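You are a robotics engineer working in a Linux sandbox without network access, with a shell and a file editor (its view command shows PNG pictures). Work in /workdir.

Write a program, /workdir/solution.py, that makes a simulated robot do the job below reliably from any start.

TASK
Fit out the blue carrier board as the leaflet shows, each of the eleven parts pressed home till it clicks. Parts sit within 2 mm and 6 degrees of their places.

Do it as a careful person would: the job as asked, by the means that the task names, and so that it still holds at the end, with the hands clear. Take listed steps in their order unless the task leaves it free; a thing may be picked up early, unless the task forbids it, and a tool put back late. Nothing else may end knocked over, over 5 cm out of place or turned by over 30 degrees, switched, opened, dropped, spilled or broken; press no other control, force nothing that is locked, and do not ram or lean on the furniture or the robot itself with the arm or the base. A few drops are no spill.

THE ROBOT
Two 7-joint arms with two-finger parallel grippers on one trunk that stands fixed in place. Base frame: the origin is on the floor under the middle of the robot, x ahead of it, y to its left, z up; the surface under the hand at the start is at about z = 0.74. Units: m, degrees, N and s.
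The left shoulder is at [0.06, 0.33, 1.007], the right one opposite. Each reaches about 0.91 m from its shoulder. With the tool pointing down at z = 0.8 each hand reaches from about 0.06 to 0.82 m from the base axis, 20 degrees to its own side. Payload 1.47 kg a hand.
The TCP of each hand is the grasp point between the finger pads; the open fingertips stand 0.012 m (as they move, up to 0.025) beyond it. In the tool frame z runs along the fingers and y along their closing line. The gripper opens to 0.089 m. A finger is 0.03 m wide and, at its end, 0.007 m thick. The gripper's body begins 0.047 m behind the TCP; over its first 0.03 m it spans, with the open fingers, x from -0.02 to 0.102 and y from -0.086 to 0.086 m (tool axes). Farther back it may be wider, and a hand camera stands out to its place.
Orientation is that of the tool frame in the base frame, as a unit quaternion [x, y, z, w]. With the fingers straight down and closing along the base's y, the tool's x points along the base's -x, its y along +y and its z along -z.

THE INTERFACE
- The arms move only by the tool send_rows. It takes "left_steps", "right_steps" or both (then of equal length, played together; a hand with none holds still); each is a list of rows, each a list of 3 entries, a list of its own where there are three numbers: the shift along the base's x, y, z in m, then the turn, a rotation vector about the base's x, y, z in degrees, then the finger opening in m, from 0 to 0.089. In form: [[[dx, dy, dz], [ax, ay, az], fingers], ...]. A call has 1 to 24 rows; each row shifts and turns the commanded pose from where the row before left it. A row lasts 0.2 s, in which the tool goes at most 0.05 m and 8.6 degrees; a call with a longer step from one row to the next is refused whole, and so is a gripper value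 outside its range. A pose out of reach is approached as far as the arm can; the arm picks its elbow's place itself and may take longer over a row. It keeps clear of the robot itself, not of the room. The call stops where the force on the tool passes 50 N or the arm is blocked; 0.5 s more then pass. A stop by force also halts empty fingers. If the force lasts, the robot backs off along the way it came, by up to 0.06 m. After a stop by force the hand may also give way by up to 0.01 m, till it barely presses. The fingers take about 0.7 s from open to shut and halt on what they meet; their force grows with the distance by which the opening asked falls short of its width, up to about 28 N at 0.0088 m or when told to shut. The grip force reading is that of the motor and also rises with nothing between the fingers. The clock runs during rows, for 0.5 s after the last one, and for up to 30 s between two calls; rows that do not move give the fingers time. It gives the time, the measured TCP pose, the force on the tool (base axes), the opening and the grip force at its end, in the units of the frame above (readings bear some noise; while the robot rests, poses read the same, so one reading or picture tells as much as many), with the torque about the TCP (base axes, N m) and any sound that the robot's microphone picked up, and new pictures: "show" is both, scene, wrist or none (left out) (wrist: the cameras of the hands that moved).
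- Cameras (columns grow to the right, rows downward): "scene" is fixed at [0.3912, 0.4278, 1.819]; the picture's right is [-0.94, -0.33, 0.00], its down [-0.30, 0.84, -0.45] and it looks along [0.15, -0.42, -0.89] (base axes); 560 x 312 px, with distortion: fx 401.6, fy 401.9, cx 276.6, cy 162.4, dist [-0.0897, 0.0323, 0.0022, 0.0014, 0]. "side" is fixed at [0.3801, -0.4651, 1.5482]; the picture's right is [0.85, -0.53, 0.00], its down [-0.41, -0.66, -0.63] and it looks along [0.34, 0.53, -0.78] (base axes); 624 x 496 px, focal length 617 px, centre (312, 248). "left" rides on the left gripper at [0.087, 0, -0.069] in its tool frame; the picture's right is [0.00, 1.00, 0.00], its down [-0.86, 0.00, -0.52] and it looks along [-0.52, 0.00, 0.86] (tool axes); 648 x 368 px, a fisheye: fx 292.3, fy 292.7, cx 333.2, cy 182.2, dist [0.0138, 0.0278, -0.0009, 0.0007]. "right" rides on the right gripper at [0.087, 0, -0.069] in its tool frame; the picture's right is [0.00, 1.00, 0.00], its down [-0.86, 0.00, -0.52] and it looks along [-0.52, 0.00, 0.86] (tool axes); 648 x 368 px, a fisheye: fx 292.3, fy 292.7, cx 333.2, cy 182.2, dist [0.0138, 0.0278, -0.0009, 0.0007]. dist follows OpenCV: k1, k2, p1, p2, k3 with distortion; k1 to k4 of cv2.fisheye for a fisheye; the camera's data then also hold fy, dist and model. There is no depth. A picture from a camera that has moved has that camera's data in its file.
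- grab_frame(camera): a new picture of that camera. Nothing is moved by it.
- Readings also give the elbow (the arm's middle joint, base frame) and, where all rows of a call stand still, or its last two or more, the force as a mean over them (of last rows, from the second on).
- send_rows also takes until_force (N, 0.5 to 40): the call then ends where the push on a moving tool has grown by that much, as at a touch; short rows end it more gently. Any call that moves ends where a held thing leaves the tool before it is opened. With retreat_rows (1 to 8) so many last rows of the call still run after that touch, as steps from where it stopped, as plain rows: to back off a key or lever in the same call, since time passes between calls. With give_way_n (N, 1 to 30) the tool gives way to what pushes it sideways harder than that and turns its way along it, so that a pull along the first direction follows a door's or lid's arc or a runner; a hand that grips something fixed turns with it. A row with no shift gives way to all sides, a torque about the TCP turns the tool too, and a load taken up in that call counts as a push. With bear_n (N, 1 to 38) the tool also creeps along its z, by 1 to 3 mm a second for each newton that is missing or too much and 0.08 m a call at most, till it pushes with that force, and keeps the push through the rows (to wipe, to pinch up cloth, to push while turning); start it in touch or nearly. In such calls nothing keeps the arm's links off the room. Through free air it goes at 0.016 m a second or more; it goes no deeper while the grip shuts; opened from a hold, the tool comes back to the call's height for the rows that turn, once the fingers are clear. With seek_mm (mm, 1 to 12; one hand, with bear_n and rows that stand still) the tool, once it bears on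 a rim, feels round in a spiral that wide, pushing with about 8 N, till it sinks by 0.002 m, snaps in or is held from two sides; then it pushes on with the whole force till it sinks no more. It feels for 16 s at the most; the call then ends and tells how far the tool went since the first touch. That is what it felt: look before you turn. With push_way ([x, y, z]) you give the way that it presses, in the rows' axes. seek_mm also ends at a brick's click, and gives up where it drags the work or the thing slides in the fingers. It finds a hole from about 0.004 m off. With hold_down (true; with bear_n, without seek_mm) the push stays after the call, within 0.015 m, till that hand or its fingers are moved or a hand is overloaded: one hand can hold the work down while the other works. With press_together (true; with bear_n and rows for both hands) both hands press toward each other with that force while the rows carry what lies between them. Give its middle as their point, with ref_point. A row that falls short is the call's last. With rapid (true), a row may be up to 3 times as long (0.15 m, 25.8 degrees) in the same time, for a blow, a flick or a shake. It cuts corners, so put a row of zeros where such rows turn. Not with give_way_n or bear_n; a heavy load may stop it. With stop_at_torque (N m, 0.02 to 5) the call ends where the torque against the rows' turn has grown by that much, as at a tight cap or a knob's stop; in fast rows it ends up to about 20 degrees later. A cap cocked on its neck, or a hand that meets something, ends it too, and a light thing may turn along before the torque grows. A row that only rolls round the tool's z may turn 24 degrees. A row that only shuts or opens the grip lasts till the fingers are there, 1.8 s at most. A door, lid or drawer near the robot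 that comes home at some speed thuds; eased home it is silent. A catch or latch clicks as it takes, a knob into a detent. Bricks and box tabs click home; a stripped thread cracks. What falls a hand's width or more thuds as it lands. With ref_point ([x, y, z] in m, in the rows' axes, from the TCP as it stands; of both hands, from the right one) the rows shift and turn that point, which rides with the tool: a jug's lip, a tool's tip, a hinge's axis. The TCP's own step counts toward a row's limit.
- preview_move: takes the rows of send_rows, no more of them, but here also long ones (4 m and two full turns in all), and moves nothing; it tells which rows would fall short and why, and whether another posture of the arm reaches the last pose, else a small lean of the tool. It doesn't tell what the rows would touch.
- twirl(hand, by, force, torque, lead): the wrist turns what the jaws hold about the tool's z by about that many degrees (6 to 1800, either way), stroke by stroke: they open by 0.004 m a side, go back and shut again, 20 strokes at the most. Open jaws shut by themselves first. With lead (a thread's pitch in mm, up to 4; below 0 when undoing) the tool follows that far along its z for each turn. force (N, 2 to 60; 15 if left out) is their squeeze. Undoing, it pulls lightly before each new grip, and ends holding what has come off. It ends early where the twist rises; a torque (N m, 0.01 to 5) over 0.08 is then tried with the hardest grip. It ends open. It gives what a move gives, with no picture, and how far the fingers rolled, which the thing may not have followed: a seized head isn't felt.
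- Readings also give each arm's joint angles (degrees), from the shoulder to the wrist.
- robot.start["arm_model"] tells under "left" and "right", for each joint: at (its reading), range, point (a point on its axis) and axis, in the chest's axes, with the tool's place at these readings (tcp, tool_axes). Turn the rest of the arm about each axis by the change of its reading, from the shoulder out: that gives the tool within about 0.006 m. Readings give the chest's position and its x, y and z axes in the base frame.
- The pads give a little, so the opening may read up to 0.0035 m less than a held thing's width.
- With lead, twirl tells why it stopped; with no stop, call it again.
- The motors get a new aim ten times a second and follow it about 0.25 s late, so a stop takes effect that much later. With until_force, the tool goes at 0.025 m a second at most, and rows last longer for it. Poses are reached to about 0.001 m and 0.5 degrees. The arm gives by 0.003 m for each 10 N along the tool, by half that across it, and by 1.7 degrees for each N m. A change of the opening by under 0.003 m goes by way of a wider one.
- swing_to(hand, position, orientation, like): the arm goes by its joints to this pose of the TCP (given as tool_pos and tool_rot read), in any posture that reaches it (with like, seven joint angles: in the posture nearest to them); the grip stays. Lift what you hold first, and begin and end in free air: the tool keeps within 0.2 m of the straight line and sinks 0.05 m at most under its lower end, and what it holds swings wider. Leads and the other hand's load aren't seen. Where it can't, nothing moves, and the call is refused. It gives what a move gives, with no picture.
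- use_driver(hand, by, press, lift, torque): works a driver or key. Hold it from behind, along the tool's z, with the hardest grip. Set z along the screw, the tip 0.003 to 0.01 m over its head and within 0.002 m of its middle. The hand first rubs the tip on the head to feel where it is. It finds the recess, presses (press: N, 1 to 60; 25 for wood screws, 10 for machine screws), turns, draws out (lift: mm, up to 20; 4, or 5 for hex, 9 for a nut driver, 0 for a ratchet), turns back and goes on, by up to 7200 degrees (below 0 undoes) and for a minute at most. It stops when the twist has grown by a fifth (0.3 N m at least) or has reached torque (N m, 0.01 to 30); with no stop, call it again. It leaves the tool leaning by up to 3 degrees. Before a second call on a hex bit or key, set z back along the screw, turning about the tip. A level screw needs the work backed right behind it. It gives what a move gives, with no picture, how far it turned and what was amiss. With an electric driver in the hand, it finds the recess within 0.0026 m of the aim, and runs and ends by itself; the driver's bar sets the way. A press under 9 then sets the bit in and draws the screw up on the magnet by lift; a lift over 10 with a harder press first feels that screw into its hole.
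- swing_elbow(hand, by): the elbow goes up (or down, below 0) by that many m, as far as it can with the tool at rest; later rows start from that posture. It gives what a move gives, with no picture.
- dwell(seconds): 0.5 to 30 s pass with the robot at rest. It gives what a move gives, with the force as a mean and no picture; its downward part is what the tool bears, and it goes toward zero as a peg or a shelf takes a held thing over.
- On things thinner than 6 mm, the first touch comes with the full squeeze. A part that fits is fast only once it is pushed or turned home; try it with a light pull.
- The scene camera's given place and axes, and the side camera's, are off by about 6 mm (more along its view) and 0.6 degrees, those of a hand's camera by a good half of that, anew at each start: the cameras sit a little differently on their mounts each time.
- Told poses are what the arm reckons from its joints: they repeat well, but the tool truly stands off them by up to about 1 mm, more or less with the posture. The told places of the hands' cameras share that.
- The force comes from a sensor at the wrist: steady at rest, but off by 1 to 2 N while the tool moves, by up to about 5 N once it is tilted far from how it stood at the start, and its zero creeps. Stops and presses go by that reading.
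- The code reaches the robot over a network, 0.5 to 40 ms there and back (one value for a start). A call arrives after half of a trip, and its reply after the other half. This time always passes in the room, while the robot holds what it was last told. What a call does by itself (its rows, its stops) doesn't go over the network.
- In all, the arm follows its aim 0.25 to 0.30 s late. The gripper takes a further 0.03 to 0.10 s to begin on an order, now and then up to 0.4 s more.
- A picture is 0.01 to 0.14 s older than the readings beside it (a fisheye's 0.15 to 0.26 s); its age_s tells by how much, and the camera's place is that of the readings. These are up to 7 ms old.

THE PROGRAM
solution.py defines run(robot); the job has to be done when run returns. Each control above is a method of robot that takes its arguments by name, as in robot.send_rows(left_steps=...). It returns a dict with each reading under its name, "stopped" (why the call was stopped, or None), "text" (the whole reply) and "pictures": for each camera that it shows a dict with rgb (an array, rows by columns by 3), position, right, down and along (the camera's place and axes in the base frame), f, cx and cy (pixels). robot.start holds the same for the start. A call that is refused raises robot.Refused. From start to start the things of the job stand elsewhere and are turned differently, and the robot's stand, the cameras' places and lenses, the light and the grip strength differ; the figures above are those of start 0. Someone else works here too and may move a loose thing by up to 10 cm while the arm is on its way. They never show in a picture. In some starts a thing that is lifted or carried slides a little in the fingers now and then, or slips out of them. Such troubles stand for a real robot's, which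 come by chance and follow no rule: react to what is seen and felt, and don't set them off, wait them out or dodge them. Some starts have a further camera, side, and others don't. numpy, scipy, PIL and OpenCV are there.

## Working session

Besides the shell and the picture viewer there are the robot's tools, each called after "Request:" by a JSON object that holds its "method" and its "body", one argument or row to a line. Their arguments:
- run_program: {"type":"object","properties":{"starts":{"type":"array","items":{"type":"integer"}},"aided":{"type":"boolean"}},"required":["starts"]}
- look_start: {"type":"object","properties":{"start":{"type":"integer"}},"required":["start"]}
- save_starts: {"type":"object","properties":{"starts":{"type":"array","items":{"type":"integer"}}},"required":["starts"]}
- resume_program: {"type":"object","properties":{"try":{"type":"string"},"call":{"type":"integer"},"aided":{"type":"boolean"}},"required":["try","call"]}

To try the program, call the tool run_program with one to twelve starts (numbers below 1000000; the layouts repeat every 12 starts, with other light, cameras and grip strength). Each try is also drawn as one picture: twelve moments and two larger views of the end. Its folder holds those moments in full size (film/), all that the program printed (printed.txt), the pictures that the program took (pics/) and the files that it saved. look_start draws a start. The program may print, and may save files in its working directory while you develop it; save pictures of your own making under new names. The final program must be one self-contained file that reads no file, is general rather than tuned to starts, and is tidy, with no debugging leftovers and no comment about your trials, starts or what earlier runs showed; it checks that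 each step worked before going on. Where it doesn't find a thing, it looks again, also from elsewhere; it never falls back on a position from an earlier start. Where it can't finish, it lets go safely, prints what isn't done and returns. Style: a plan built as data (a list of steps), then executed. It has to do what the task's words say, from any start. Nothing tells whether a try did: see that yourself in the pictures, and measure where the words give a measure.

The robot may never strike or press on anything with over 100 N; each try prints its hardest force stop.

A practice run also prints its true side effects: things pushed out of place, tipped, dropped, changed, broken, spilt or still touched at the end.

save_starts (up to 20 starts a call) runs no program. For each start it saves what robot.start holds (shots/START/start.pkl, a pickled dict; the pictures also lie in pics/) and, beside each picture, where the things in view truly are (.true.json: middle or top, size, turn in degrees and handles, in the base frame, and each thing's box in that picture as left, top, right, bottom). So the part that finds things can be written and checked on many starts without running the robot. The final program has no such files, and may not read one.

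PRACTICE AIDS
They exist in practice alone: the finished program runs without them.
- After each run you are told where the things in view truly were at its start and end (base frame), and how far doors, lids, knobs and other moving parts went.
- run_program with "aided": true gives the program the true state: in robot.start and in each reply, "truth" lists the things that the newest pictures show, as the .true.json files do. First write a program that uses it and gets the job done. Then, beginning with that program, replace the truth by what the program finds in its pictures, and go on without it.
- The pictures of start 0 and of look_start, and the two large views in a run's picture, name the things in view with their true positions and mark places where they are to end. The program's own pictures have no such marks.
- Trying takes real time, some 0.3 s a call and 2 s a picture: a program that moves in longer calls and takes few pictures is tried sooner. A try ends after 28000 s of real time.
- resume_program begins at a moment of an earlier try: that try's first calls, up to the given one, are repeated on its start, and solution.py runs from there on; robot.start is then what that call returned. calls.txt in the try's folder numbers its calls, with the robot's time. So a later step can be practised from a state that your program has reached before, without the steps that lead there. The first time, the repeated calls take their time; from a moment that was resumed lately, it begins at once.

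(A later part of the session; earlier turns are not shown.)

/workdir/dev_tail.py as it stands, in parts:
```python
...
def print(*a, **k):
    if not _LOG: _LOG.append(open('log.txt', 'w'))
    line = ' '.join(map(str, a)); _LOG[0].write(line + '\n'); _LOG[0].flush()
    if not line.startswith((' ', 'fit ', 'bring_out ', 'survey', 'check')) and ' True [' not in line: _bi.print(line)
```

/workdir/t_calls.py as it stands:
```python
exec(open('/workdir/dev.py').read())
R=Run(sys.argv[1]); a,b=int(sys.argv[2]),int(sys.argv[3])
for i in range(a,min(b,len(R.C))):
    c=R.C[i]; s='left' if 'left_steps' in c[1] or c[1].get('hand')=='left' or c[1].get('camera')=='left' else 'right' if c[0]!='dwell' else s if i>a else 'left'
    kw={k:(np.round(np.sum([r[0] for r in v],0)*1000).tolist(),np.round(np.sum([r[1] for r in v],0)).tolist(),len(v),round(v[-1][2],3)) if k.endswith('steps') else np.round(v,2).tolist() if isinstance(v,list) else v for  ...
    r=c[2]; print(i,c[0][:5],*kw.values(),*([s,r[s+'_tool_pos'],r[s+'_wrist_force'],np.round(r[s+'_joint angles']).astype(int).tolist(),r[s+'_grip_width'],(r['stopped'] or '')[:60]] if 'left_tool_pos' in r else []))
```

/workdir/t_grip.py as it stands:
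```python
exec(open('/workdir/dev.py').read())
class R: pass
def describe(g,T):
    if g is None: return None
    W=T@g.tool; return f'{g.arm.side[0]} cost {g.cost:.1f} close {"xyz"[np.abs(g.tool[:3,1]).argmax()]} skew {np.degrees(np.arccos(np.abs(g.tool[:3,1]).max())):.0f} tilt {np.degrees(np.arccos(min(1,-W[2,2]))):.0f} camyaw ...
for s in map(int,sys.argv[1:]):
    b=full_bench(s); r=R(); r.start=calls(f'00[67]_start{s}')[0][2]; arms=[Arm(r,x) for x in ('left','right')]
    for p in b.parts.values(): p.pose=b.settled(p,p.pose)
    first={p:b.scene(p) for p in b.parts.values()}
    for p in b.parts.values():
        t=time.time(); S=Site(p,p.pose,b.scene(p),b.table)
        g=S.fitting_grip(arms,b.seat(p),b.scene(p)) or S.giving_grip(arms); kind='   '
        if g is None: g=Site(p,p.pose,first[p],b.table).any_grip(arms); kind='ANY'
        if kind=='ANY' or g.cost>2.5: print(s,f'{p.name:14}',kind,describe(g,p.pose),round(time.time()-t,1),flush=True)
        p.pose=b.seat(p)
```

Request:
{"method": "run_program", "body": {
  "starts": [312,313,314,315,316,317,318,319,320,321,322,323],
  "aided": false
}}

```text
start 312: the program ran to its end; ended at 796 s after 595 calls; force stops 0; side effects: none; picture: runs/023_start312/film.png
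truly, at the start (base frame, m): red node module middle [0.761, 0.15, 0.77], turned -89.0 degrees; yellow node module middle [0.665, 0.191, 0.77], turned -89.0 degrees; green node module middle [0.76, 0.192, 0.77], turned -89.0 degrees; orange node module middle [0.666, 0.149, 0.77], turned -89.0 degrees; clock card middle [0.717, -0.14, 0.765], turned -93.0 degrees; purple radio stick middle [0.715, -0.182, 0.767], turned -93.0 degrees; power module middle [0.793, -0.039, 0.746], turned 66.0 degrees; grey relay middle [0.691, 0.225, 0.748], turned 64.0 degrees; red fuse middle [0.482, -0.148, 0.743], turned -141.0 degrees; blue fuse middle [0.48, 0.028, 0.743], turned -51.0 degrees; copper chip cooler middle [0.454, 0.099, 0.749], turned -173.0 degrees; yellow deck middle [0.577, -0.28, 0.757], turned -93.0 degrees; card holder middle [0.676, -0.159, 0.747], turned -93.0 degrees; green patch lead middle [0.579, 0.538, 0.743]; green deck middle [0.577, -0.432, 0.757], turned -92.0 degrees; blue deck middle [0.717, -0.28, 0.757], turned -87.0 degrees
truly, at the end (base frame, m): red node module middle [0.707, 0.07, 0.786], turned -90.0 degrees; yellow node module middle [0.707, 0.03, 0.787], turned -90.0 degrees; green node module middle [0.707, -0.01, 0.786], turned -90.0 degrees; orange node module middle [0.707, -0.05, 0.786], turned -90.0 degrees; clock card middle [0.59, -0.01, 0.781], turned -90.0 degrees; purple radio stick middle [0.59, -0.05, 0.783], turned -90.0 degrees; power module middle [0.553, 0.07, 0.781], turned -90.0 degrees; grey relay middle [0.545, 0.03, 0.78], turned -90.0 degrees; red fuse middle [0.545, -0.01, 0.775], turned -90.0 degrees; blue fuse middle [0.545, -0.05, 0.775], turned 90.0 degrees; copper chip cooler middle [0.587, 0.036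, 0.771], turned 90.0 degrees; blue patch lead middle [0.579, 0.452, 0.743]; green deck middle [0.577, -0.432, 0.757], turned -92.0 degrees; green patch lead middle [0.579, 0.538, 0.743]; red patch lead middle [0.579, 0.367, 0.743]; stack base middle [0.587, -0.61, 0.75], turned -90.0 degrees

start 313: the program ran to its end; ended at 719 s after 536 calls; force stops 0; side effects: none; picture: runs/023_start313/film.png
truly, at the start (base frame, m): red node module middle [0.78, 0.092, 0.77], turned -92.0 degrees; yellow node module middle [0.687, 0.138, 0.77], turned -92.0 degrees; green node module middle [0.781, 0.134, 0.77], turned -92.0 degrees; orange node module middle [0.685, 0.096, 0.77], turned -92.0 degrees; clock card middle [0.714, -0.185, 0.765], turned -92.0 degrees; purple radio stick middle [0.713, -0.227, 0.767], turned -92.0 degrees; power module middle [0.498, -0.09, 0.746], turned 5.0 degrees; grey relay middle [0.475, -0.001, 0.748], turned 140.0 degrees; red fuse middle [0.454, -0.221, 0.743], turned -2.0 degrees; blue fuse middle [0.548, -0.188, 0.743], turned -123.0 degrees; copper chip cooler middle [0.438, -0.117, 0.749], turned -58.0 degrees; yellow patch lead middle [0.58, 0.233, 0.743]; red patch lead middle [0.579, 0.317, 0.743]; yellow patch plug middle [0.671, 0.211, 0.746], turned -90.0 degrees; module holder middle [0.688, 0.117, 0.747], turned -92.0 degrees; yellow deck middle [0.577, -0.33, 0.757], turned -93.0 degrees
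truly, at the end (base frame, m): red node module middle [0.707, 0.02, 0.786], turned -90.0 degrees; yellow node module middle [0.707, -0.02, 0.786], turned -90.0 degrees; green node module middle [0.707, -0.06, 0.787], turned -90.0 degrees; orange node module middle [0.707, -0.1, 0.787], turned -90.0 degrees; clock card middle [0.59, -0.06, 0.78], turned -90.0 degrees; purple radio stick middle [0.589, -0.1, 0.783], turned -90.0 degrees; power module middle [0.553, 0.02, 0.782], turned -90.0 degrees; grey relay middle [0.545, -0.02, 0.78], turned -90.0 degrees; red fuse middle [0.545, -0.06, 0.775], turned -90.0 degrees; blue fuse middle [0.545, -0.1, 0.775], turned 90.0 degrees; copper chip cooler middle [0.587, -0.014, 0.771], turned -90.0 degrees; green deck middle [0.577, -0.482, 0.757], turned -92.0 degrees; green patch lead middle [0.579, 0.488, 0.743]; blue patch lead middle [0.579, 0.402, 0.743]; yellow deck middle [0.577, -0.33, 0.757], turned -93.0 degrees; red patch lead middle [0.579, 0.317, 0.743]
REFUSED swing_to it found no way there; nothing moved

start 314: the program ran to its end; ended at 765 s after 562 calls; force stops 0; side effects: none; picture: runs/023_start314/film.png
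truly, at the start (base frame, m): red node module middle [0.729, 0.15, 0.77], turned -91.0 degrees; yellow node module middle [0.634, 0.193, 0.77], turned -91.0 degrees; green node module middle [0.729, 0.192, 0.77], turned -91.0 degrees; orange node module middle [0.634, 0.151, 0.77], turned -91.0 degrees; clock card middle [0.654, -0.133, 0.765], turned -92.0 degrees; purple radio stick middle [0.653, -0.175, 0.767], turned -92.0 degrees; power module middle [0.435, 0.096, 0.746], turned 41.0 degrees; grey relay middle [0.405, -0.046, 0.748], turned -118.0 degrees; red fuse middle [0.501, -0.165, 0.743], turned 87.0 degrees; blue fuse middle [0.523, 0.115, 0.745], turned -90.0 degrees; copper chip cooler middle [0.743, -0.05, 0.749], turned 156.0 degrees; yellow deck middle [0.527, -0.28, 0.757], turned -93.0 degrees; card holder middle [0.613, -0.153, 0.747], turned -92.0 degrees; yellow patch lead middle [0.53, 0.283, 0.743]; blue deck middle [0.667, -0.28, 0.757], turned -87.0 degrees; green deck middle [0.527, -0.432, 0.757], turned -92.0 degrees
truly, at the end (base frame, m): red node module middle [0.657, 0.07, 0.786], turned -90.0 degrees; yellow node module middle [0.657, 0.03, 0.787], turned -90.0 degrees; green node module middle [0.657, -0.01, 0.786], turned -90.0 degrees; orange node module middle [0.657, -0.05, 0.787], turned -90.0 degrees; clock card middle [0.54, -0.01, 0.78], turned -90.0 degrees; purple radio stick middle [0.54, -0.05, 0.783], turned -90.0 degrees; power module middle [0.503, 0.07, 0.782], turned -90.0 degrees; grey relay middle [0.495, 0.03, 0.78], turned -90.0 degrees; red fuse middle [0.495, -0.01, 0.775], turned -90.0 degrees; blue fuse middle [0.494, -0.05, 0.776], turned -90.0 degrees; copper chip cooler middle [0.537, 0.036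, 0.771], turned 90.0 degrees; green deck middle [0.527, -0.432, 0.757], turned -92.0 degrees; blue patch lead middle [0.529, 0.452, 0.743]; green patch lead middle [0.529, 0.538, 0.743]; red patch lead middle [0.529, 0.367, 0.743]; stack base middle [0.537, -0.61, 0.75], turned -90.0 degrees

start 315: the program ran to its end; ended at 716 s after 554 calls; force stops 0; side effects: none; picture: runs/023_start315/film.png
truly, at the start (base frame, m): red node module middle [0.707, 0.166, 0.77], turned -88.0 degrees; yellow node module middle [0.611, 0.206, 0.77], turned -88.0 degrees; green node module middle [0.706, 0.208, 0.77], turned -88.0 degrees; orange node module middle [0.612, 0.164, 0.77], turned -88.0 degrees; clock card middle [0.65, -0.132, 0.765], turned -85.0 degrees; purple radio stick middle [0.654, -0.174, 0.767], turned -85.0 degrees; power module middle [0.749, 0.037, 0.746], turned 53.0 degrees; grey relay middle [0.4, 0.124, 0.748], turned -107.0 degrees; red fuse middle [0.414, -0.109, 0.743], turned -88.0 degrees; blue fuse middle [0.446, 0.12, 0.743], turned 159.0 degrees; copper chip cooler middle [0.374, 0.05, 0.749], turned -164.0 degrees; yellow deck middle [0.527, -0.28, 0.757], turned -93.0 degrees; card holder middle [0.612, -0.156, 0.747], turned -85.0 degrees; yellow patch lead middle [0.53, 0.283, 0.743]; module holder middle [0.614, 0.185, 0.747], turned -88.0 degrees; yellow patch plug middle [0.621, 0.261, 0.746], turned -90.0 degrees
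truly, at the end (base frame, m): red node module middle [0.657, 0.07, 0.786], turned -90.0 degrees; yellow node module middle [0.657, 0.03, 0.786], turned -90.0 degrees; green node module middle [0.657, -0.01, 0.787], turned -90.0 degrees; orange node module middle [0.657, -0.05, 0.787], turned -90.0 degrees; clock card middle [0.54, -0.01, 0.781], turned -90.0 degrees; purple radio stick middle [0.54, -0.05, 0.783], turned -90.0 degrees; power module middle [0.503, 0.07, 0.782], turned -90.0 degrees; grey relay middle [0.495, 0.03, 0.78], turned -90.0 degrees; red fuse middle [0.495, -0.01, 0.776], turned -90.0 degrees; blue fuse middle [0.495, -0.05, 0.775], turned 90.0 degrees; copper chip cooler middle [0.537, 0.036, 0.771], turned -90.0 degrees; green deck middle [0.527, -0.432, 0.757], turned -92.0 degrees; blue patch lead middle [0.529, 0.452, 0.743]; green patch lead middle [0.529, 0.538, 0.743]; red patch lead middle [0.529, 0.367, 0.743]; stack base middle [0.537, -0.61, 0.75], turned -90.0 degrees

start 316: the program ran to its end; ended at 878 s after 641 calls; force stops 0; side effects: none; picture: runs/023_start316/film.png
truly, at the start (base frame, m): red node module middle [0.72, 0.197, 0.77], turned -92.0 degrees; yellow node module middle [0.627, 0.243, 0.77], turned -92.0 degrees; green node module middle [0.722, 0.239, 0.77], turned -92.0 degrees; orange node module middle [0.625, 0.201, 0.77], turned -92.0 degrees; clock card middle [0.677, -0.08, 0.765], turned -86.0 degrees; purple radio stick middle [0.68, -0.122, 0.767], turned -86.0 degrees; power module middle [0.402, 0.117, 0.746], turned -176.0 degrees; grey relay middle [0.727, 0.047, 0.748], turned 163.0 degrees; red fuse middle [0.716, 0.004, 0.743], turned -27.0 degrees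; blue fuse middle [0.455, 0.031, 0.743], turned -4.0 degrees; copper chip cooler middle [0.392, -0.016, 0.749], turned 109.0 degrees; yellow patch lead middle [0.53, 0.333, 0.743]; red patch lead middle [0.529, 0.417, 0.743]; stack base middle [0.537, -0.56, 0.75], turned -90.0 degrees; yellow patch plug middle [0.621, 0.311, 0.746], turned -90.0 degrees; yellow patch plug middle [0.621, 0.354, 0.746], turned -90.0 degrees
truly, at the end (base frame, m): red node module middle [0.657, 0.12, 0.787], turned -90.0 degrees; yellow node module middle [0.657, 0.08, 0.787], turned -90.0 degrees; green node module middle [0.657, 0.04, 0.787], turned -90.0 degrees; orange node module middle [0.657, 0.0, 0.786], turned -90.0 degrees; clock card middle [0.54, 0.04, 0.78], turned -90.0 degrees; purple radio stick middle [0.54, 0.0, 0.783], turned -90.0 degrees; power module middle [0.503, 0.12, 0.782], turned -90.0 degrees; grey relay middle [0.495, 0.08, 0.78], turned -90.0 degrees; red fuse middle [0.495, 0.04, 0.775], turned 90.0 degrees; blue fuse middle [0.494, 0.0, 0.775], turned 90.0 degrees; copper chip cooler middle [0.537, 0.086, 0.771], turned 90.0 degrees; blue patch lead middle [0.529, 0.502, 0.743]; red patch lead middle [0.529, 0.417, 0.743]; green deck middle [0.527, -0.382, 0.757], turned -92.0 degrees; stack base middle [0.537, -0.56, 0.75], turned -90.0 degrees; green patch lead middle [0.53, 0.588, 0.743]
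REFUSED swing_to it found no way there; nothing moved

start 317: the program ran to its end; ended at 886 s after 657 calls; force stops 0; side effects: none; picture: runs/023_start317/film.png
truly, at the start (base frame, m): red node module middle [0.717, 0.053, 0.77], turned -90.0 degrees; yellow node module middle [0.622, 0.095, 0.77], turned -90.0 degrees; green node module middle [0.717, 0.095, 0.77], turned -90.0 degrees; orange node module middle [0.622, 0.053, 0.77], turned -90.0 degrees; clock card middle [0.669, -0.233, 0.765], turned -87.0 degrees; purple radio stick middle [0.671, -0.274, 0.767], turned -87.0 degrees; power module middle [0.585, 0.022, 0.752], turned -90.0 degrees; grey relay middle [0.35, -0.014, 0.748], turned 105.0 degrees; red fuse middle [0.396, -0.253, 0.743], turned 23.0 degrees; blue fuse middle [0.738, -0.078, 0.743], turned 151.0 degrees; copper chip cooler middle [0.433, -0.057, 0.749], turned -113.0 degrees; yellow patch lead middle [0.53, 0.183, 0.743]; red patch lead middle [0.529, 0.267, 0.743]; yellow patch plug middle [0.621, 0.161, 0.746], turned -90.0 degrees; yellow patch plug middle [0.621, 0.204, 0.746], turned -90.0 degrees; red patch plug middle [0.621, 0.246, 0.746], turned -90.0 degrees
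truly, at the end (base frame, m): red node module middle [0.657, -0.03, 0.786], turned -90.0 degrees; yellow node module middle [0.657, -0.07, 0.786], turned -90.0 degrees; green node module middle [0.657, -0.11, 0.786], turned -90.0 degrees; orange node module middle [0.657, -0.15, 0.787], turned -90.0 degrees; clock card middle [0.54, -0.11, 0.78], turned -90.0 degrees; purple radio stick middle [0.54, -0.15, 0.783], turned -90.0 degrees; power module middle [0.503, -0.03, 0.782], turned -90.0 degrees; grey relay middle [0.494, -0.07, 0.78], turned -90.0 degrees; red fuse middle [0.495, -0.11, 0.776], turned -90.0 degrees; blue fuse middle [0.494, -0.15, 0.776], turned 90.0 degrees; copper chip cooler middle [0.537, -0.064, 0.771], turned -90.0 degrees; green patch lead middle [0.529, 0.438, 0.743]; green deck middle [0.527, -0.532, 0.757], turned -92.0 degrees; yellow deck middle [0.527, -0.38, 0.757], turned -93.0 degrees; blue patch lead middle [0.529, 0.352, 0.743]; red patch lead middle [0.529, 0.267, 0.743]
the fingers did not close on the relay
REFUSED swing_to it found no way there; nothing moved

start 318: the program ran to its end; ended at 749 s after 569 calls; force stops 0; side effects: none; picture: runs/023_start318/film.png
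truly, at the start (base frame, m): red node module middle [0.717, 0.11, 0.77], turned -91.0 degrees; yellow node module middle [0.623, 0.155, 0.77], turned -91.0 degrees; green node module middle [0.718, 0.152, 0.77], turned -91.0 degrees; orange node module middle [0.622, 0.113, 0.77], turned -91.0 degrees; clock card middle [0.722, -0.172, 0.765], turned -81.0 degrees; purple radio stick middle [0.729, -0.213, 0.767], turned -81.0 degrees; power module middle [0.418, 0.047, 0.746], turned -97.0 degrees; grey relay middle [0.73, 0.035, 0.748], turned 35.0 degrees; red fuse middle [0.381, -0.212, 0.743], turned 98.0 degrees; blue fuse middle [0.385, -0.257, 0.743], turned 135.0 degrees; copper chip cooler middle [0.746, -0.024, 0.749], turned 18.0 degrees; yellow patch lead middle [0.53, 0.233, 0.743]; module holder middle [0.625, 0.134, 0.747], turned -91.0 degrees; yellow patch plug middle [0.621, 0.211, 0.746], turned -90.0 degrees; red patch lead middle [0.529, 0.317, 0.743]; yellow patch plug middle [0.621, 0.254, 0.746], turned -90.0 degrees
truly, at the end (base frame, m): red node module middle [0.657, 0.02, 0.787], turned -90.0 degrees; yellow node module middle [0.657, -0.02, 0.786], turned -90.0 degrees; green node module middle [0.657, -0.06, 0.786], turned -90.0 degrees; orange node module middle [0.657, -0.1, 0.786], turned -90.0 degrees; clock card middle [0.54, -0.06, 0.78], turned -90.0 degrees; purple radio stick middle [0.54, -0.1, 0.783], turned -90.0 degrees; power module middle [0.502, 0.02, 0.783], turned -90.0 degrees; grey relay middle [0.495, -0.02, 0.78], turned -90.0 degrees; red fuse middle [0.495, -0.06, 0.776], turned -90.0 degrees; blue fuse middle [0.495, -0.1, 0.776], turned -90.0 degrees; copper chip cooler middle [0.537, -0.014, 0.771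], turned 90.0 degrees; green deck middle [0.527, -0.482, 0.757], turned -92.0 degrees; green patch lead middle [0.529, 0.488, 0.743]; blue patch lead middle [0.529, 0.402, 0.743]; yellow deck middle [0.527, -0.33, 0.757], turned -93.0 degrees; red patch lead middle [0.529, 0.317, 0.743]

start 319: the program ran to its end; ended at 967 s after 683 calls; force stops 0; side effects: none; picture: runs/023_start319/film.png
truly, at the start (base frame, m): red node module middle [0.694, 0.162, 0.77], turned -84.0 degrees; yellow node module middle [0.595, 0.195, 0.77], turned -84.0 degrees; green node module middle [0.689, 0.204, 0.77], turned -84.0 degrees; orange node module middle [0.599, 0.153, 0.77], turned -84.0 degrees; clock card middle [0.626, -0.143, 0.765], turned -91.0 degrees; purple radio stick middle [0.625, -0.184, 0.767], turned -91.0 degrees; power module middle [0.738, 0.055, 0.746], turned 155.0 degrees; grey relay middle [0.435, 0.082, 0.748], turned -6.0 degrees; red fuse middle [0.46, -0.026, 0.743], turned 53.0 degrees; blue fuse middle [0.749, -0.079, 0.743], turned 60.0 degrees; copper chip cooler middle [0.428, -0.19, 0.749], turned 7.0 degrees; yellow patch lead middle [0.53, 0.283, 0.743]; module holder middle [0.599, 0.174, 0.747], turned -84.0 degrees; yellow deck middle [0.527, -0.28, 0.757], turned -93.0 degrees; card holder middle [0.586, -0.163, 0.747], turned -91.0 degrees; yellow patch plug middle [0.621, 0.261, 0.746], turned -90.0 degrees
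truly, at the end (base frame, m): red node module middle [0.657, 0.07, 0.787], turned -90.0 degrees; yellow node module middle [0.657, 0.03, 0.786], turned -90.0 degrees; green node module middle [0.657, -0.01, 0.786], turned -90.0 degrees; orange node module middle [0.657, -0.05, 0.786], turned -90.0 degrees; clock card middle [0.54, -0.01, 0.781], turned -90.0 degrees; purple radio stick middle [0.54, -0.05, 0.783], turned -90.0 degrees; power module middle [0.503, 0.07, 0.782], turned -90.0 degrees; grey relay middle [0.495, 0.03, 0.779], turned -90.0 degrees; red fuse middle [0.495, -0.01, 0.775], turned -90.0 degrees; blue fuse middle [0.495, -0.05, 0.775], turned -90.0 degrees; copper chip cooler middle [0.537, 0.036, 0.771], turned 90.0 degrees; blue patch lead middle [0.529, 0.452, 0.743]; green deck middle [0.527, -0.432, 0.757], turned -92.0 degrees; green patch lead middle [0.529, 0.538, 0.743]; red patch lead middle [0.529, 0.367, 0.743]; stack base middle [0.537, -0.61, 0.75], turned -90.0 degrees
REFUSED swing_to it found no way there; nothing moved
the fingers did not get down to the red fuse

start 320: the program ran to its end; ended at 754 s after 565 calls; force stops 0; side effects: none; picture: runs/023_start320/film.png
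truly, at the start (base frame, m): red node module middle [0.717, 0.103, 0.77], turned -90.0 degrees; yellow node module middle [0.622, 0.145, 0.77], turned -90.0 degrees; green node module middle [0.717, 0.145, 0.77], turned -90.0 degrees; orange node module middle [0.622, 0.103, 0.77], turned -90.0 degrees; clock card middle [0.637, -0.192, 0.765], turned -98.0 degrees; purple radio stick middle [0.631, -0.233, 0.767], turned -98.0 degrees; power module middle [0.416, 0.126, 0.746], turned -17.0 degrees; grey relay middle [0.437, 0.025, 0.748], turned 132.0 degrees; red fuse middle [0.411, -0.141, 0.743], turned 59.0 degrees; blue fuse middle [0.387, -0.084, 0.743], turned -14.0 degrees; copper chip cooler middle [0.383, 0.049, 0.749], turned -21.0 degrees; yellow patch lead middle [0.53, 0.233, 0.743]; yellow deck middle [0.527, -0.33, 0.757], turned -93.0 degrees; card holder middle [0.594, -0.207, 0.747], turned -98.0 degrees; red patch lead middle [0.529, 0.317, 0.743]; yellow patch plug middle [0.621, 0.211, 0.746], turned -90.0 degrees
truly, at the end (base frame, m): red node module middle [0.657, 0.02, 0.786], turned -90.0 degrees; yellow node module middle [0.657, -0.02, 0.786], turned -90.0 degrees; green node module middle [0.657, -0.06, 0.786], turned -90.0 degrees; orange node module middle [0.657, -0.1, 0.787], turned -90.0 degrees; clock card middle [0.54, -0.06, 0.78], turned -90.0 degrees; purple radio stick middle [0.54, -0.1, 0.783], turned -90.0 degrees; power module middle [0.503, 0.02, 0.782], turned -90.0 degrees; grey relay middle [0.495, -0.02, 0.78], turned -90.0 degrees; red fuse middle [0.495, -0.06, 0.775], turned -90.0 degrees; blue fuse middle [0.495, -0.1, 0.775], turned -90.0 degrees; copper chip cooler middle [0.537, -0.014, 0.771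], turned -90.0 degrees; green deck middle [0.527, -0.482, 0.757], turned -92.0 degrees; green patch lead middle [0.529, 0.488, 0.743]; blue patch lead middle [0.529, 0.402, 0.743]; yellow deck middle [0.527, -0.33, 0.757], turned -93.0 degrees; red patch lead middle [0.529, 0.317, 0.743]

start 321: the program ran to its end; ended at 809 s after 606 calls; force stops 0; side effects: none; picture: runs/023_start321/film.png
truly, at the start (base frame, m): red node module middle [0.702, 0.103, 0.77], turned -89.0 degrees; yellow node module middle [0.607, 0.144, 0.77], turned -89.0 degrees; green node module middle [0.702, 0.145, 0.77], turned -89.0 degrees; orange node module middle [0.607, 0.102, 0.77], turned -89.0 degrees; clock card middle [0.648, -0.19, 0.765], turned -92.0 degrees; purple radio stick middle [0.647, -0.231, 0.767], turned -92.0 degrees; power module middle [0.403, -0.066, 0.746], turned 8.0 degrees; grey relay middle [0.402, -0.005, 0.748], turned -42.0 degrees; red fuse middle [0.734, -0.137, 0.743], turned -110.0 degrees; blue fuse middle [0.731, -0.199, 0.743], turned 97.0 degrees; copper chip cooler middle [0.492, -0.187, 0.749], turned -35.0 degrees; yellow deck middle [0.527, -0.33, 0.757], turned -93.0 degrees; card holder middle [0.607, -0.209, 0.747], turned -92.0 degrees; yellow patch lead middle [0.53, 0.233, 0.743]; module holder middle [0.61, 0.123, 0.747], turned -89.0 degrees; yellow patch plug middle [0.621, 0.211, 0.746], turned -90.0 degrees
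truly, at the end (base frame, m): red node module middle [0.657, 0.02, 0.787], turned -90.0 degrees; yellow node module middle [0.657, -0.02, 0.787], turned -90.0 degrees; green node module middle [0.657, -0.06, 0.786], turned -90.0 degrees; orange node module middle [0.657, -0.1, 0.786], turned -90.0 degrees; clock card middle [0.54, -0.06, 0.78], turned -90.0 degrees; purple radio stick middle [0.54, -0.1, 0.783], turned -90.0 degrees; power module middle [0.503, 0.02, 0.782], turned -90.0 degrees; grey relay middle [0.495, -0.02, 0.78], turned -90.0 degrees; red fuse middle [0.494, -0.06, 0.776], turned 90.0 degrees; blue fuse middle [0.495, -0.1, 0.775], turned 90.0 degrees; copper chip cooler middle [0.537, -0.014, 0.771], turned -90.0 degrees; green deck middle [0.527, -0.482, 0.757], turned -92.0 degrees; green patch lead middle [0.529, 0.488, 0.743]; blue patch lead middle [0.529, 0.402, 0.743]; yellow deck middle [0.527, -0.33, 0.757], turned -93.0 degrees; red patch lead middle [0.529, 0.317, 0.743]

start 322: the program ran to its end; ended at 799 s after 585 calls; force stops 0; side effects: none; picture: runs/023_start322/film.png
truly, at the start (base frame, m): red node module middle [0.709, 0.095, 0.77], turned -91.0 degrees; yellow node module middle [0.614, 0.138, 0.77], turned -91.0 degrees; green node module middle [0.709, 0.137, 0.77], turned -91.0 degrees; orange node module middle [0.614, 0.096, 0.77], turned -91.0 degrees; clock card middle [0.667, -0.178, 0.765], turned -85.0 degrees; purple radio stick middle [0.671, -0.22, 0.767], turned -85.0 degrees; power module middle [0.424, 0.066, 0.746], turned 19.0 degrees; grey relay middle [0.402, -0.073, 0.748], turned -56.0 degrees; red fuse middle [0.549, -0.232, 0.743], turned -129.0 degrees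; blue fuse middle [0.744, -0.236, 0.743], turned 38.0 degrees; copper chip cooler middle [0.46, -0.226, 0.749], turned -4.0 degrees; yellow patch lead middle [0.53, 0.233, 0.743]; red patch lead middle [0.529, 0.317, 0.743]; module holder middle [0.617, 0.117, 0.747], turned -91.0 degrees; yellow patch plug middle [0.621, 0.211, 0.746], turned -90.0 degrees; yellow patch plug middle [0.621, 0.254, 0.746], turned -90.0 degrees
truly, at the end (base frame, m): red node module middle [0.657, 0.02, 0.787], turned -90.0 degrees; yellow node module middle [0.657, -0.02, 0.786], turned -90.0 degrees; green node module middle [0.657, -0.06, 0.786], turned -90.0 degrees; orange node module middle [0.657, -0.1, 0.787], turned -90.0 degrees; clock card middle [0.54, -0.06, 0.78], turned -90.0 degrees; purple radio stick middle [0.54, -0.1, 0.783], turned -90.0 degrees; power module middle [0.503, 0.02, 0.782], turned -90.0 degrees; grey relay middle [0.495, -0.02, 0.78], turned -90.0 degrees; red fuse middle [0.495, -0.06, 0.775], turned -90.0 degrees; blue fuse middle [0.494, -0.1, 0.776], turned 90.0 degrees; copper chip cooler middle [0.537, -0.014, 0.771], turned -90.0 degrees; green deck middle [0.527, -0.482, 0.757], turned -92.0 degrees; green patch lead middle [0.529, 0.488, 0.743]; blue patch lead middle [0.529, 0.402, 0.743]; yellow deck middle [0.527, -0.33, 0.757], turned -93.0 degrees; red patch lead middle [0.529, 0.317, 0.743]
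REFUSED swing_to it found no way there; nothing moved

start 323: the program ran to its end; ended at 962 s after 714 calls; force stops 0; side effects: none; picture: runs/023_start323/film.png
truly, at the start (base frame, m): red node module middle [0.717, 0.103, 0.77], turned -90.0 degrees; yellow node module middle [0.622, 0.145, 0.77], turned -90.0 degrees; green node module middle [0.717, 0.145, 0.77], turned -90.0 degrees; orange node module middle [0.622, 0.103, 0.77], turned -90.0 degrees; clock card middle [0.714, -0.184, 0.765], turned -90.0 degrees; purple radio stick middle [0.714, -0.226, 0.767], turned -90.0 degrees; power module middle [0.666, 0.195, 0.75], turned -75.0 degrees; grey relay middle [0.419, 0.064, 0.748], turned 150.0 degrees; red fuse middle [0.414, -0.005, 0.743], turned 10.0 degrees; blue fuse middle [0.767, -0.067, 0.743], turned 122.0 degrees; copper chip cooler middle [0.428, -0.093, 0.749], turned 178.0 degrees; yellow patch lead middle [0.53, 0.233, 0.743]; red patch lead middle [0.529, 0.317, 0.743]; yellow patch plug middle [0.621, 0.212, 0.746], turned -89.0 degrees; yellow patch plug middle [0.621, 0.254, 0.746], turned -90.0 degrees; blue patch lead middle [0.529, 0.402, 0.743]
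truly, at the end (base frame, m): red node module middle [0.657, 0.02, 0.787], turned -90.0 degrees; yellow node module middle [0.657, -0.02, 0.787], turned -90.0 degrees; green node module middle [0.657, -0.06, 0.787], turned -90.0 degrees; orange node module middle [0.657, -0.1, 0.786], turned -90.0 degrees; clock card middle [0.54, -0.06, 0.78], turned -90.0 degrees; purple radio stick middle [0.54, -0.1, 0.783], turned -90.0 degrees; power module middle [0.503, 0.02, 0.782], turned -90.0 degrees; grey relay middle [0.495, -0.02, 0.78], turned -90.0 degrees; red fuse middle [0.495, -0.06, 0.775], turned 90.0 degrees; blue fuse middle [0.495, -0.1, 0.776], turned -90.0 degrees; copper chip cooler middle [0.537, -0.014, 0.771], turned 90.0 degrees; green deck middle [0.527, -0.482, 0.757], turned -92.0 degrees; green patch lead middle [0.529, 0.488, 0.743]; blue patch lead middle [0.529, 0.402, 0.743]; yellow deck middle [0.527, -0.33, 0.757], turned -93.0 degrees; red patch lead middle [0.529, 0.317, 0.743]
the relay is not where it was
the fingers did not get down to the power module
the power module slipped in the fingers
REFUSED swing_to it found no way there; nothing moved
```

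```bash
cd /workdir; cp -r src src_old6; for d in runs/023*; do echo "$d snaps $(grep -c "heard: snap'\]" $d/log.txt) lines; sounds: $(grep -o "heard: [a-z ]*" $d/log.txt | sort | uniq -c | tr '\n' ';') aims $(grep -c 'aim: board' $d/log.txt) real $(grep -o 'real [0-9]*' $d/log.txt | tail -1)"; done; grep -h "^   #" runs/023*/log.txt | cut -c1-150 | sed 's/#[0-9]*//' | sort | uniq -c | sort -rn | head -20; grep -B12 -A10 "power module slipped" runs/023_start323/log.txt | cut -c1-150;  grep -B3 -A4 "relay is not" runs/023_start323/log.txt | cut -c1-150; grep -A22 "^fit power" runs/023_start318/log.txt | cut -c1-150
```

```text
runs/023_start312 snaps 11 lines; sounds:      11 heard: snap; aims 11 real real 1941
runs/023_start313 snaps 11 lines; sounds:      11 heard: snap; aims 11 real real 1823
runs/023_start314 snaps 11 lines; sounds:      11 heard: snap; aims 11 real real 1974
runs/023_start315 snaps 11 lines; sounds:      11 heard: snap; aims 11 real real 1822
runs/023_start316 snaps 11 lines; sounds:      11 heard: snap; aims 11 real real 2069
runs/023_start317 snaps 11 lines; sounds:      11 heard: snap; aims 11 real real 2124
runs/023_start318 snaps 11 lines; sounds:      11 heard: snap; aims 11 real real 1822
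runs/023_start319 snaps 11 lines; sounds:      11 heard: snap; aims 11 real real 2217
runs/023_start320 snaps 11 lines; sounds:      11 heard: snap; aims 11 real real 2046
runs/023_start321 snaps 11 lines; sounds:      11 heard: snap; aims 12 real real 1937
runs/023_start322 snaps 11 lines; sounds:      11 heard: snap; aims 11 real real 2048
runs/023_start323 snaps 11 lines; sounds:      11 heard: snap; aims 11 real real 2237
     [-0.4  0.2 14.6] [-0.6  0.2  2.6 -0.  -0.1 -0.2] [] 15.6
     [ 1.4 -2.  12. ] [-0.8  0.4 -1.1 -0.1  0.3 -0.2] ['heard: snap'] 15.6
  relay seated: 0.67 0.52 [-0.   0.   0.3 -0.6  0.4 -0. ]
fit power module
  [call 424 t 554 real 1622]
  seen from above: 0.67 0.72 0.67 0.72 [ 0.2  0.6  0.  -0.6  1.7  0.3]
  left grip put_down 3.6 play 7 [ 0.1 -5.   5.7 -0.   0.1 -0.1]
the fingers did not get down to the power module
power module: 0.36 True [0.6692 0.184  0.7447]
  seen from above: 0.43 0.39 0.43 0.39 [-0.8 -0.2 -0.   0.2 -0.8 -0.8]
  left grip put_down 1.6 play 7 [-0.  -0.4 -0.6  0.2  0.  -0.1]
  width 46.6 43.6 [ 0.3  0.1 -0.3]
the power module slipped in the fingers
power module: 0.38 True [0.6639 0.1633 0.7541]
  seen from above: 0.56 0.55 0.56 0.55 [ 0.4 -0.4 -0.  -0.3 -0.2 -0.2]
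  left grip put_down 2.0 play 7 [ 0.1  0.7 -0.  -0.1  0.2  0.1]
  width 42.0 42.0 [ 0.7 -0.3 -0.4]
power module: 0.42 True [0.3713 0.0466 0.744 ]
  seen from above: 0.49 0.63 0.49 0.63 [ 0.4  0.9  0.  -0.6  0.6 -0.7]
  left grip hand_over 0.5 play 7 [ 1.   0.2 -0.2 -0.1  0.   0. ]
  width 42.0 42.0 [ 0.2 -0.3 -0.4]
  in the giving hand: 0.44 0.41 [-0.2  1.8 -4.2  0.1 -0.1 -0.1]
  right grip press_home 1.2 play 7 [ 0.1 -0.3  0.4 -0.2  0.2  0.1]
fit relay
  [call 330 t 427 real 1446]
  seen from above: 0.07 0.61 0.07 0.63 [  -3.4   18.1   -0.  -175.2  -39.5    0.1]
the relay is not where it was
relay: 0.41 True [0.4574 0.1262 0.7468]
  seen from above: 0.55 0.94 0.55 0.94 [ 1.1 -0.3 -0.1  0.4  0.1  1.7]
  right grip hand_over 1.6 play 2 [ 0.5  0.3 -0.1  0.1 -0.1  0.1]
  width 22.6 23.1 [-0.1 -0.2  0.6]
fit power module
  [call 385 t 501 real 1472]
  seen from above: 0.69 0.81 0.69 0.81 [-0.2 -0.1  0.   0.5 -0.7  0.1]
  left grip hand_over 0.5 play 7 [-0.1 -0.  -0.1 -0.1  0.   0.2]
  width 42.0 42.1 [-0.2 -0.1  0.2]
  in the giving hand: 0.54 0.36 [-0.   1.4 -1.   0.8 -0.  -0.3]
  right grip press_home 1.1 play 7 [-0.1  0.1  0.1  0.1 -0.  -0.1]
  width 11.5 11.9 [-0.4  0.3  0.1]
  face on: 0.66 0.43 [ 0.2 -0.  -1.1  0.   0.4  0.1]
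  aim: board 0.59 [-0.4 -0.1  0.3 -0.   0.   0. ]
     [-0.3  2.4  2.1] [ 0.3  0.8  6.   0.1  0.1 -0.1] [] 11.9
     [0.8 2.6 3.7] [ 0.4  0.7  5.4  0.2 -0.1 -0.1] [] 11.9
     [1.3 1.9 6.7] [ 0.3  0.7  5.1  0.2 -0.2 -0.1] [] 11.9
     [0.  1.3 9.8] [ 0.5  0.8  4.9  0.2 -0.2 -0.1] [] 11.9
     [ 0.5  0.9 12.5] [ 0.6  0.7  4.3  0.1 -0.1 -0.1] [] 11.9
     [ 1.1  0.4 13.5] [ 0.5  0.8  2.9  0.1 -0.3 -0.1] [] 11.9
     [ 2.4  1.8 12.3] [ 0.4  0.6  0.6  0.4 -0.3 -0.1] ['heard: snap'] 11.9
  power module seated: 0.44 0.28 [ 0.   0.1 -0.4 -0.2 -1.3  0.1]
fit blue fuse
  [call 441 t 577 real 1590]
  seen from above: 0.74 0.68 0.75 0.68 [ 0.8 -0.6 -0.1  0.7 -0.1  0. ]
  left grip hand_over 2.0 play 7 [ 0.  -0.1 -0.5  0.2  0.1 -0.2]
  width 18.3 18.4 [ 0.1 -0.2 -0.1]
```

```bash
cd /workdir && python3 - <<'EOF'
import glob,re,collections,numpy as np
S=collections.defaultdict(list); F=collections.defaultdict(list); W=collections.defaultdict(list)
for f in sorted(glob.glob('runs/02[23]*/log.txt')):
    part=None; L=open(f).read().split('\n')
    for i,l in enumerate(L):
        if l.startswith(('fit ','bring_out ')): part=l.split(' ',1)[1]
        m=re.match(r'  (.*) seated: (\S+) (\S+)',l)
        if m: S[m[1]].append((round(float(m[2])**1.3*float(m[3])**.7,2),f[9:17],'check' if any(x=='check' for x in L[:i]) else ''))
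        if "heard: snap" in l and l.startswith('     ['):
            z=float(re.findall(r'-?\d+\.?\d*',l)[2]); zp=float(re.findall(r'-?\d+\.?\d*',L[i-1])[2]) if L[i-1].startswith('     [') else 0
            F[part].append(max(z,zp))
for k in S: print(f'{k:14s}',sorted(S[k])[:4],'| snap force',np.round(np.percentile(F[k],[0,50,100]),1))
EOF
```

```text
red module     [(0.42, 'start208', 'check'), (0.42, 'start316', 'check'), (0.43, 'start323', 'check'), (0.44, 'start202', 'check')] | snap force [12.5 15.  16. ]
yellow module  [(0.37, 'start205', 'check'), (0.38, 'start207', ''), (0.4, 'start319', ''), (0.41, 'start206', 'check')] | snap force [12.9 15.  16.4]
green module   [(0.26, 'start320', ''), (0.27, 'start317', ''), (0.28, 'start322', ''), (0.29, 'start210', '')] | snap force [13.1 14.8 16.8]
orange module  [(0.35, 'start312', ''), (0.36, 'start319', ''), (0.37, 'start205', 'check'), (0.39, 'start211', 'check')] | snap force [14.  14.8 16.3]
cooler         [(0.35, 'start209', ''), (0.37, 'start315', ''), (0.42, 'start316', ''), (0.43, 'start205', 'check')] | snap force [ 0.5  4.2 18.5]
radio          [(0.29, 'start318', 'check'), (0.29, 'start322', 'check'), (0.31, 'start206', 'check'), (0.31, 'start313', 'check')] | snap force [ 9.1 11.2 12.1]
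clock          [(0.21, 'start207', ''), (0.21, 'start209', ''), (0.22, 'start205', 'check'), (0.24, 'start312', '')] | snap force [6.4 7.8 9. ]
relay          [(0.26, 'start209', ''), (0.29, 'start203', ''), (0.32, 'start207', ''), (0.32, 'start317', '')] | snap force [13.  14.9 16.4]
power module   [(0.1, 'start211', ''), (0.14, 'start205', ''), (0.14, 'start207', ''), (0.14, 'start210', '')] | snap force [13.  14.9 16. ]
blue fuse      [(0.24, 'start318', ''), (0.29, 'start319', ''), (0.32, 'start210', ''), (0.32, 'start317', '')] | snap force [11.  12.4 13.6]
red fuse       [(0.31, 'start322', ''), (0.32, 'start205', 'check'), (0.32, 'start318', ''), (0.33, 'start206', 'check')] | snap force [10.5 12.2 13.4]
```

```bash
cd /workdir; cat t_gripshow.py; grep -n -A12 "^bring_out power" runs/023_start323/log.txt runs/022_start203/log.txt runs/020_start107/log.txt | grep -v "fit \|call" | cut -c1-170 | head -20; grep -A8 "^fit power" runs/020_start107/log.txt | cut -c1-140; python3 t_calls.py 023_start323 455 475 | cut -c1-190
```

```text
"""t_gripshow.py RUN:part:n ...: look from above at recorded glance n, with the planned fingers drawn"""
exec(open('/workdir/dev.py').read())
exec(open('/workdir/t_grip.py').read().split('for s in')[0].split('class R: pass')[1])
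ims=[]
for a in sys.argv[1:]:
    run,nm,n=a.split(':'); R=Run(run); r=type('R',(),{})(); r.start=R.C[0][2]; arms=[Arm(r,x) for x in ('left','right')]
    f=[f for f in R.F if f['part']==nm and f['kind']=='glance' and f['n']>=int(n)][0]; b=R.bench(f); p=b.parts[nm]; T=b.settled(p,f['got']); v=R.views(f)[0]
    b.clutter=list(pickle.load(open(R.dir+'/states.pkl','rb')).values())[0][1]['extra']['clutter']
    S=Site(p,T,b.scene(p),b); g=S.route(arms) or S.any_grip(arms); print(a,f['n'],g.purpose,S.slack,describe(g,T))
    F=Shape(finger_boxes(g.width)[:3]+finger_boxes(g.width)[5:8],1.5)
    ims+=[overlay(v,[],carry(T,p.shape.middle),0.045,390),overlay(v,[(p.shape,T),(F,T@g.tool)],carry(T,p.shape.middle),0.045,390,scene=[])]
save('v/a.png',grid(ims,4))
runs/023_start323/log.txt:18:bring_out power module
runs/023_start323/log.txt-20-bring_out blue fuse
runs/023_start323/log.txt-22-  seen from above: 0.66 0.47 0.66 0.47 [-0.4 -0.  -0.   0.2 -0.2  0.1]
runs/023_start323/log.txt-23-  left grip put_down 3.2 play 7 [ 0.1 -0.5 -0.   0.1  0.  -0.1]
runs/023_start323/log.txt-24-  width 19.2 18.5 [0.4 1.  1.3]
runs/023_start323/log.txt-25-blue fuse: 0.46 True [0.3721 0.1358 0.742 ]
runs/023_start323/log.txt-26-bring_out red fuse
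runs/023_start323/log.txt-30-  seen from above: 0.74 0.72 0.74 0.72 [-0.6 -0.1  0.  -0.2 -0.2  0.1]
--
runs/022_start203/log.txt:18:bring_out power module
runs/022_start203/log.txt-20-bring_out blue fuse
runs/022_start203/log.txt-22-  seen from above: 0.70 0.66 0.70 0.66 [-0.4 -0.3 -0.   0.1  0.  -0.2]
runs/022_start203/log.txt-23-  left grip put_down 3.2 play 7 [-0.1 -0.3  0.1 -0.  -0.1  0.2]
runs/022_start203/log.txt-24-  width 19.2 18.8 [-0.2  0.3  0.6]
runs/022_start203/log.txt-25-blue fuse: 0.56 True [0.3717 0.1367 0.7426]
runs/022_start203/log.txt-26-bring_out red fuse
runs/022_start203/log.txt-30-  seen from above: 0.79 0.82 0.79 0.82 [-0.3 -0.2  0.   0.1 -0.   0.2]
--
runs/020_start107/log.txt:18:bring_out power module
runs/020_start107/log.txt-20-bring_out blue fuse
fit power module
  [call 383 t 493 real 824]
  seen from above: 0.70 0.74 0.70 0.74 [ 0.2  0.6  0.  -0.5  1.7  0.2]
  seen from above: 0.48 0.58 0.48 0.58 [-0.2  0.1  0.  -0.4 -1.5 -0.5]
  left grip put_down 1.6 play 7 [  1.3 -10.8  12.4   0.1   0.   -0.1]
the fingers did not get down to the power module
power module: 0.30 True [0.6689 0.1839 0.7444]
  seen from above: 0.47 0.40 0.47 0.40 [-0.7  0.2  0.   0.2 -1.  -0.7]
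  left grip put_down 2.1 play 4 [ 0.4  0.2 -0.2 -0.1 -0.1  0.1]
455 grab_ left
456 send_ ([-27.0, 0.0, 5.0], [-0.0, -0.0, -0.0], 2, 0.06) left [0.6598, 0.1985, 0.882] [0.3, 0.1, -0.5] [19, 23, -7, 106, -1, 36, 104] 0.0596 
457 swing left [0.66, 0.16, 0.86] [24.56, 50.15, -4.34, 59.84, -13.08, 84.48, -63.0] left [0.6598, 0.1566, 0.8619] [0.1, -0.2, 0.1] [23, 50, -2, 60, -14, 84, -62] 0.0596 
458 send_ ([16.0, -0.0, -40.0], [0.0, 0.0, 0.0], 2, 0.06) left [0.6767, 0.1567, 0.8234] [-0.7, 0.4, -0.3] [23, 57, -2, 54, -14, 84, -62] 0.0596 
459 dwell 0.5 left [0.6771, 0.1566, 0.8237] [0.3, -0.2, -0.4] [23, 57, -2, 53, -14, 84, -62] 0.0596 
460 grab_ left
461 send_ ([-4.0, 8.0, -14.0], [0.0, -1.0, -1.0], 1, 0.061) left [0.6719, 0.1652, 0.8075] [0.0, -0.2, -0.5] [23, 55, -2, 61, -15, 78, -62] 0.0607 
462 send_ ([-4.0, 14.0, -37.0], [0.0, -0.0, 0.0], 11, 0.061) 3.5 left [0.6683, 0.1788, 0.7697] [0.1, 0.3, 0.1] [22, 55, -3, 66, -16, 72, -62] 0.0607 
463 dwell 0.5 left [0.6683, 0.1786, 0.7699] [0.4, 0.3, -0.2] [22, 55, -3, 66, -16, 72, -62] 0.0607 
464 send_ ([0.0, 0.0, 0.0], [0.0, 0.0, 0.0], 1, 0.0) left [0.6685, 0.1786, 0.7702] [0.3, 0.1, -0.3] [22, 55, -3, 66, -16, 72, -61] 0.0436 
465 send_ ([5.0, -18.0, 46.0], [0.0, 0.0, -0.0], 5, 0.0) left [0.6734, 0.1606, 0.8159] [0.3, 0.1, -0.6] [23, 55, -2, 59, -16, 80, -62] 0.0429 
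466 send_ ([-13.0, -0.0, 55.0], [0.0, 0.0, 0.0], 3, 0.0) left [0.675, 0.1606, 0.861] [0.9, -0.3, 0.5] [23, 52, -2, 56, -16, 84, -64] 0.0 stopped in row 3 (left hand): the held thing left the
467 dwell 1.0 left [0.674, 0.1608, 0.8576] [0.2, 0.5, -0.4] [23, 53, -2, 56, -16, 84, -64] 0.0 
468 send_ ([0.0, 0.0, 0.0], [0.0, 0.0, 0.0], 1, 0.008) left [0.674, 0.1608, 0.8576] [0.2, 0.2, -0.7] [23, 53, -2, 56, -16, 84, -64] 0.0079 
469 send_ ([3.0, -14.0, 34.0], [0.0, 0.0, 0.0], 5, 0.008) left [0.6764, 0.1462, 0.8917] [0.3, 0.1, -0.4] [24, 55, -2, 46, -15, 92, -64] 0.0079 
470 dwell 1.0 left [0.6765, 0.1465, 0.8913] [0.5, 0.0, -0.5] [24, 55, -2, 46, -15, 92, -64] 0.0079 
471 send_ ([-18.0, -0.0, 2.0], [-0.0, -0.0, -0.0], 2, 0.089) left [0.6588, 0.1463, 0.8933] [0.1, -0.3, -0.4] [24, 49, -2, 57, -15, 88, -63] 0.0889 
472 swing left [0.66, 0.17, 0.91] [-4.93, 24.73, 24.44, 101.36, -20.91, 43.09, -150.0] left [0.6603, 0.165, 0.9056] [0.1, 0.3, -0.2] [-4, 25, 23, 101, -20, 43, -151] 0.0889 
473 send_ ([13.0, -0.0, -5.0], [0.0, 0.0, -0.0], 2, 0.089) left [0.674, 0.1653, 0.9006] [0.6, 0.2, -0.6] [-3, 27, 22, 98, -20, 44, -151] 0.0889 
474 dwell 0.5 left [0.6739, 0.1652, 0.9005] [0.6, 0.4, -0.7] [-3, 27, 22, 98, -20, 44, -151] 0.0889 
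```

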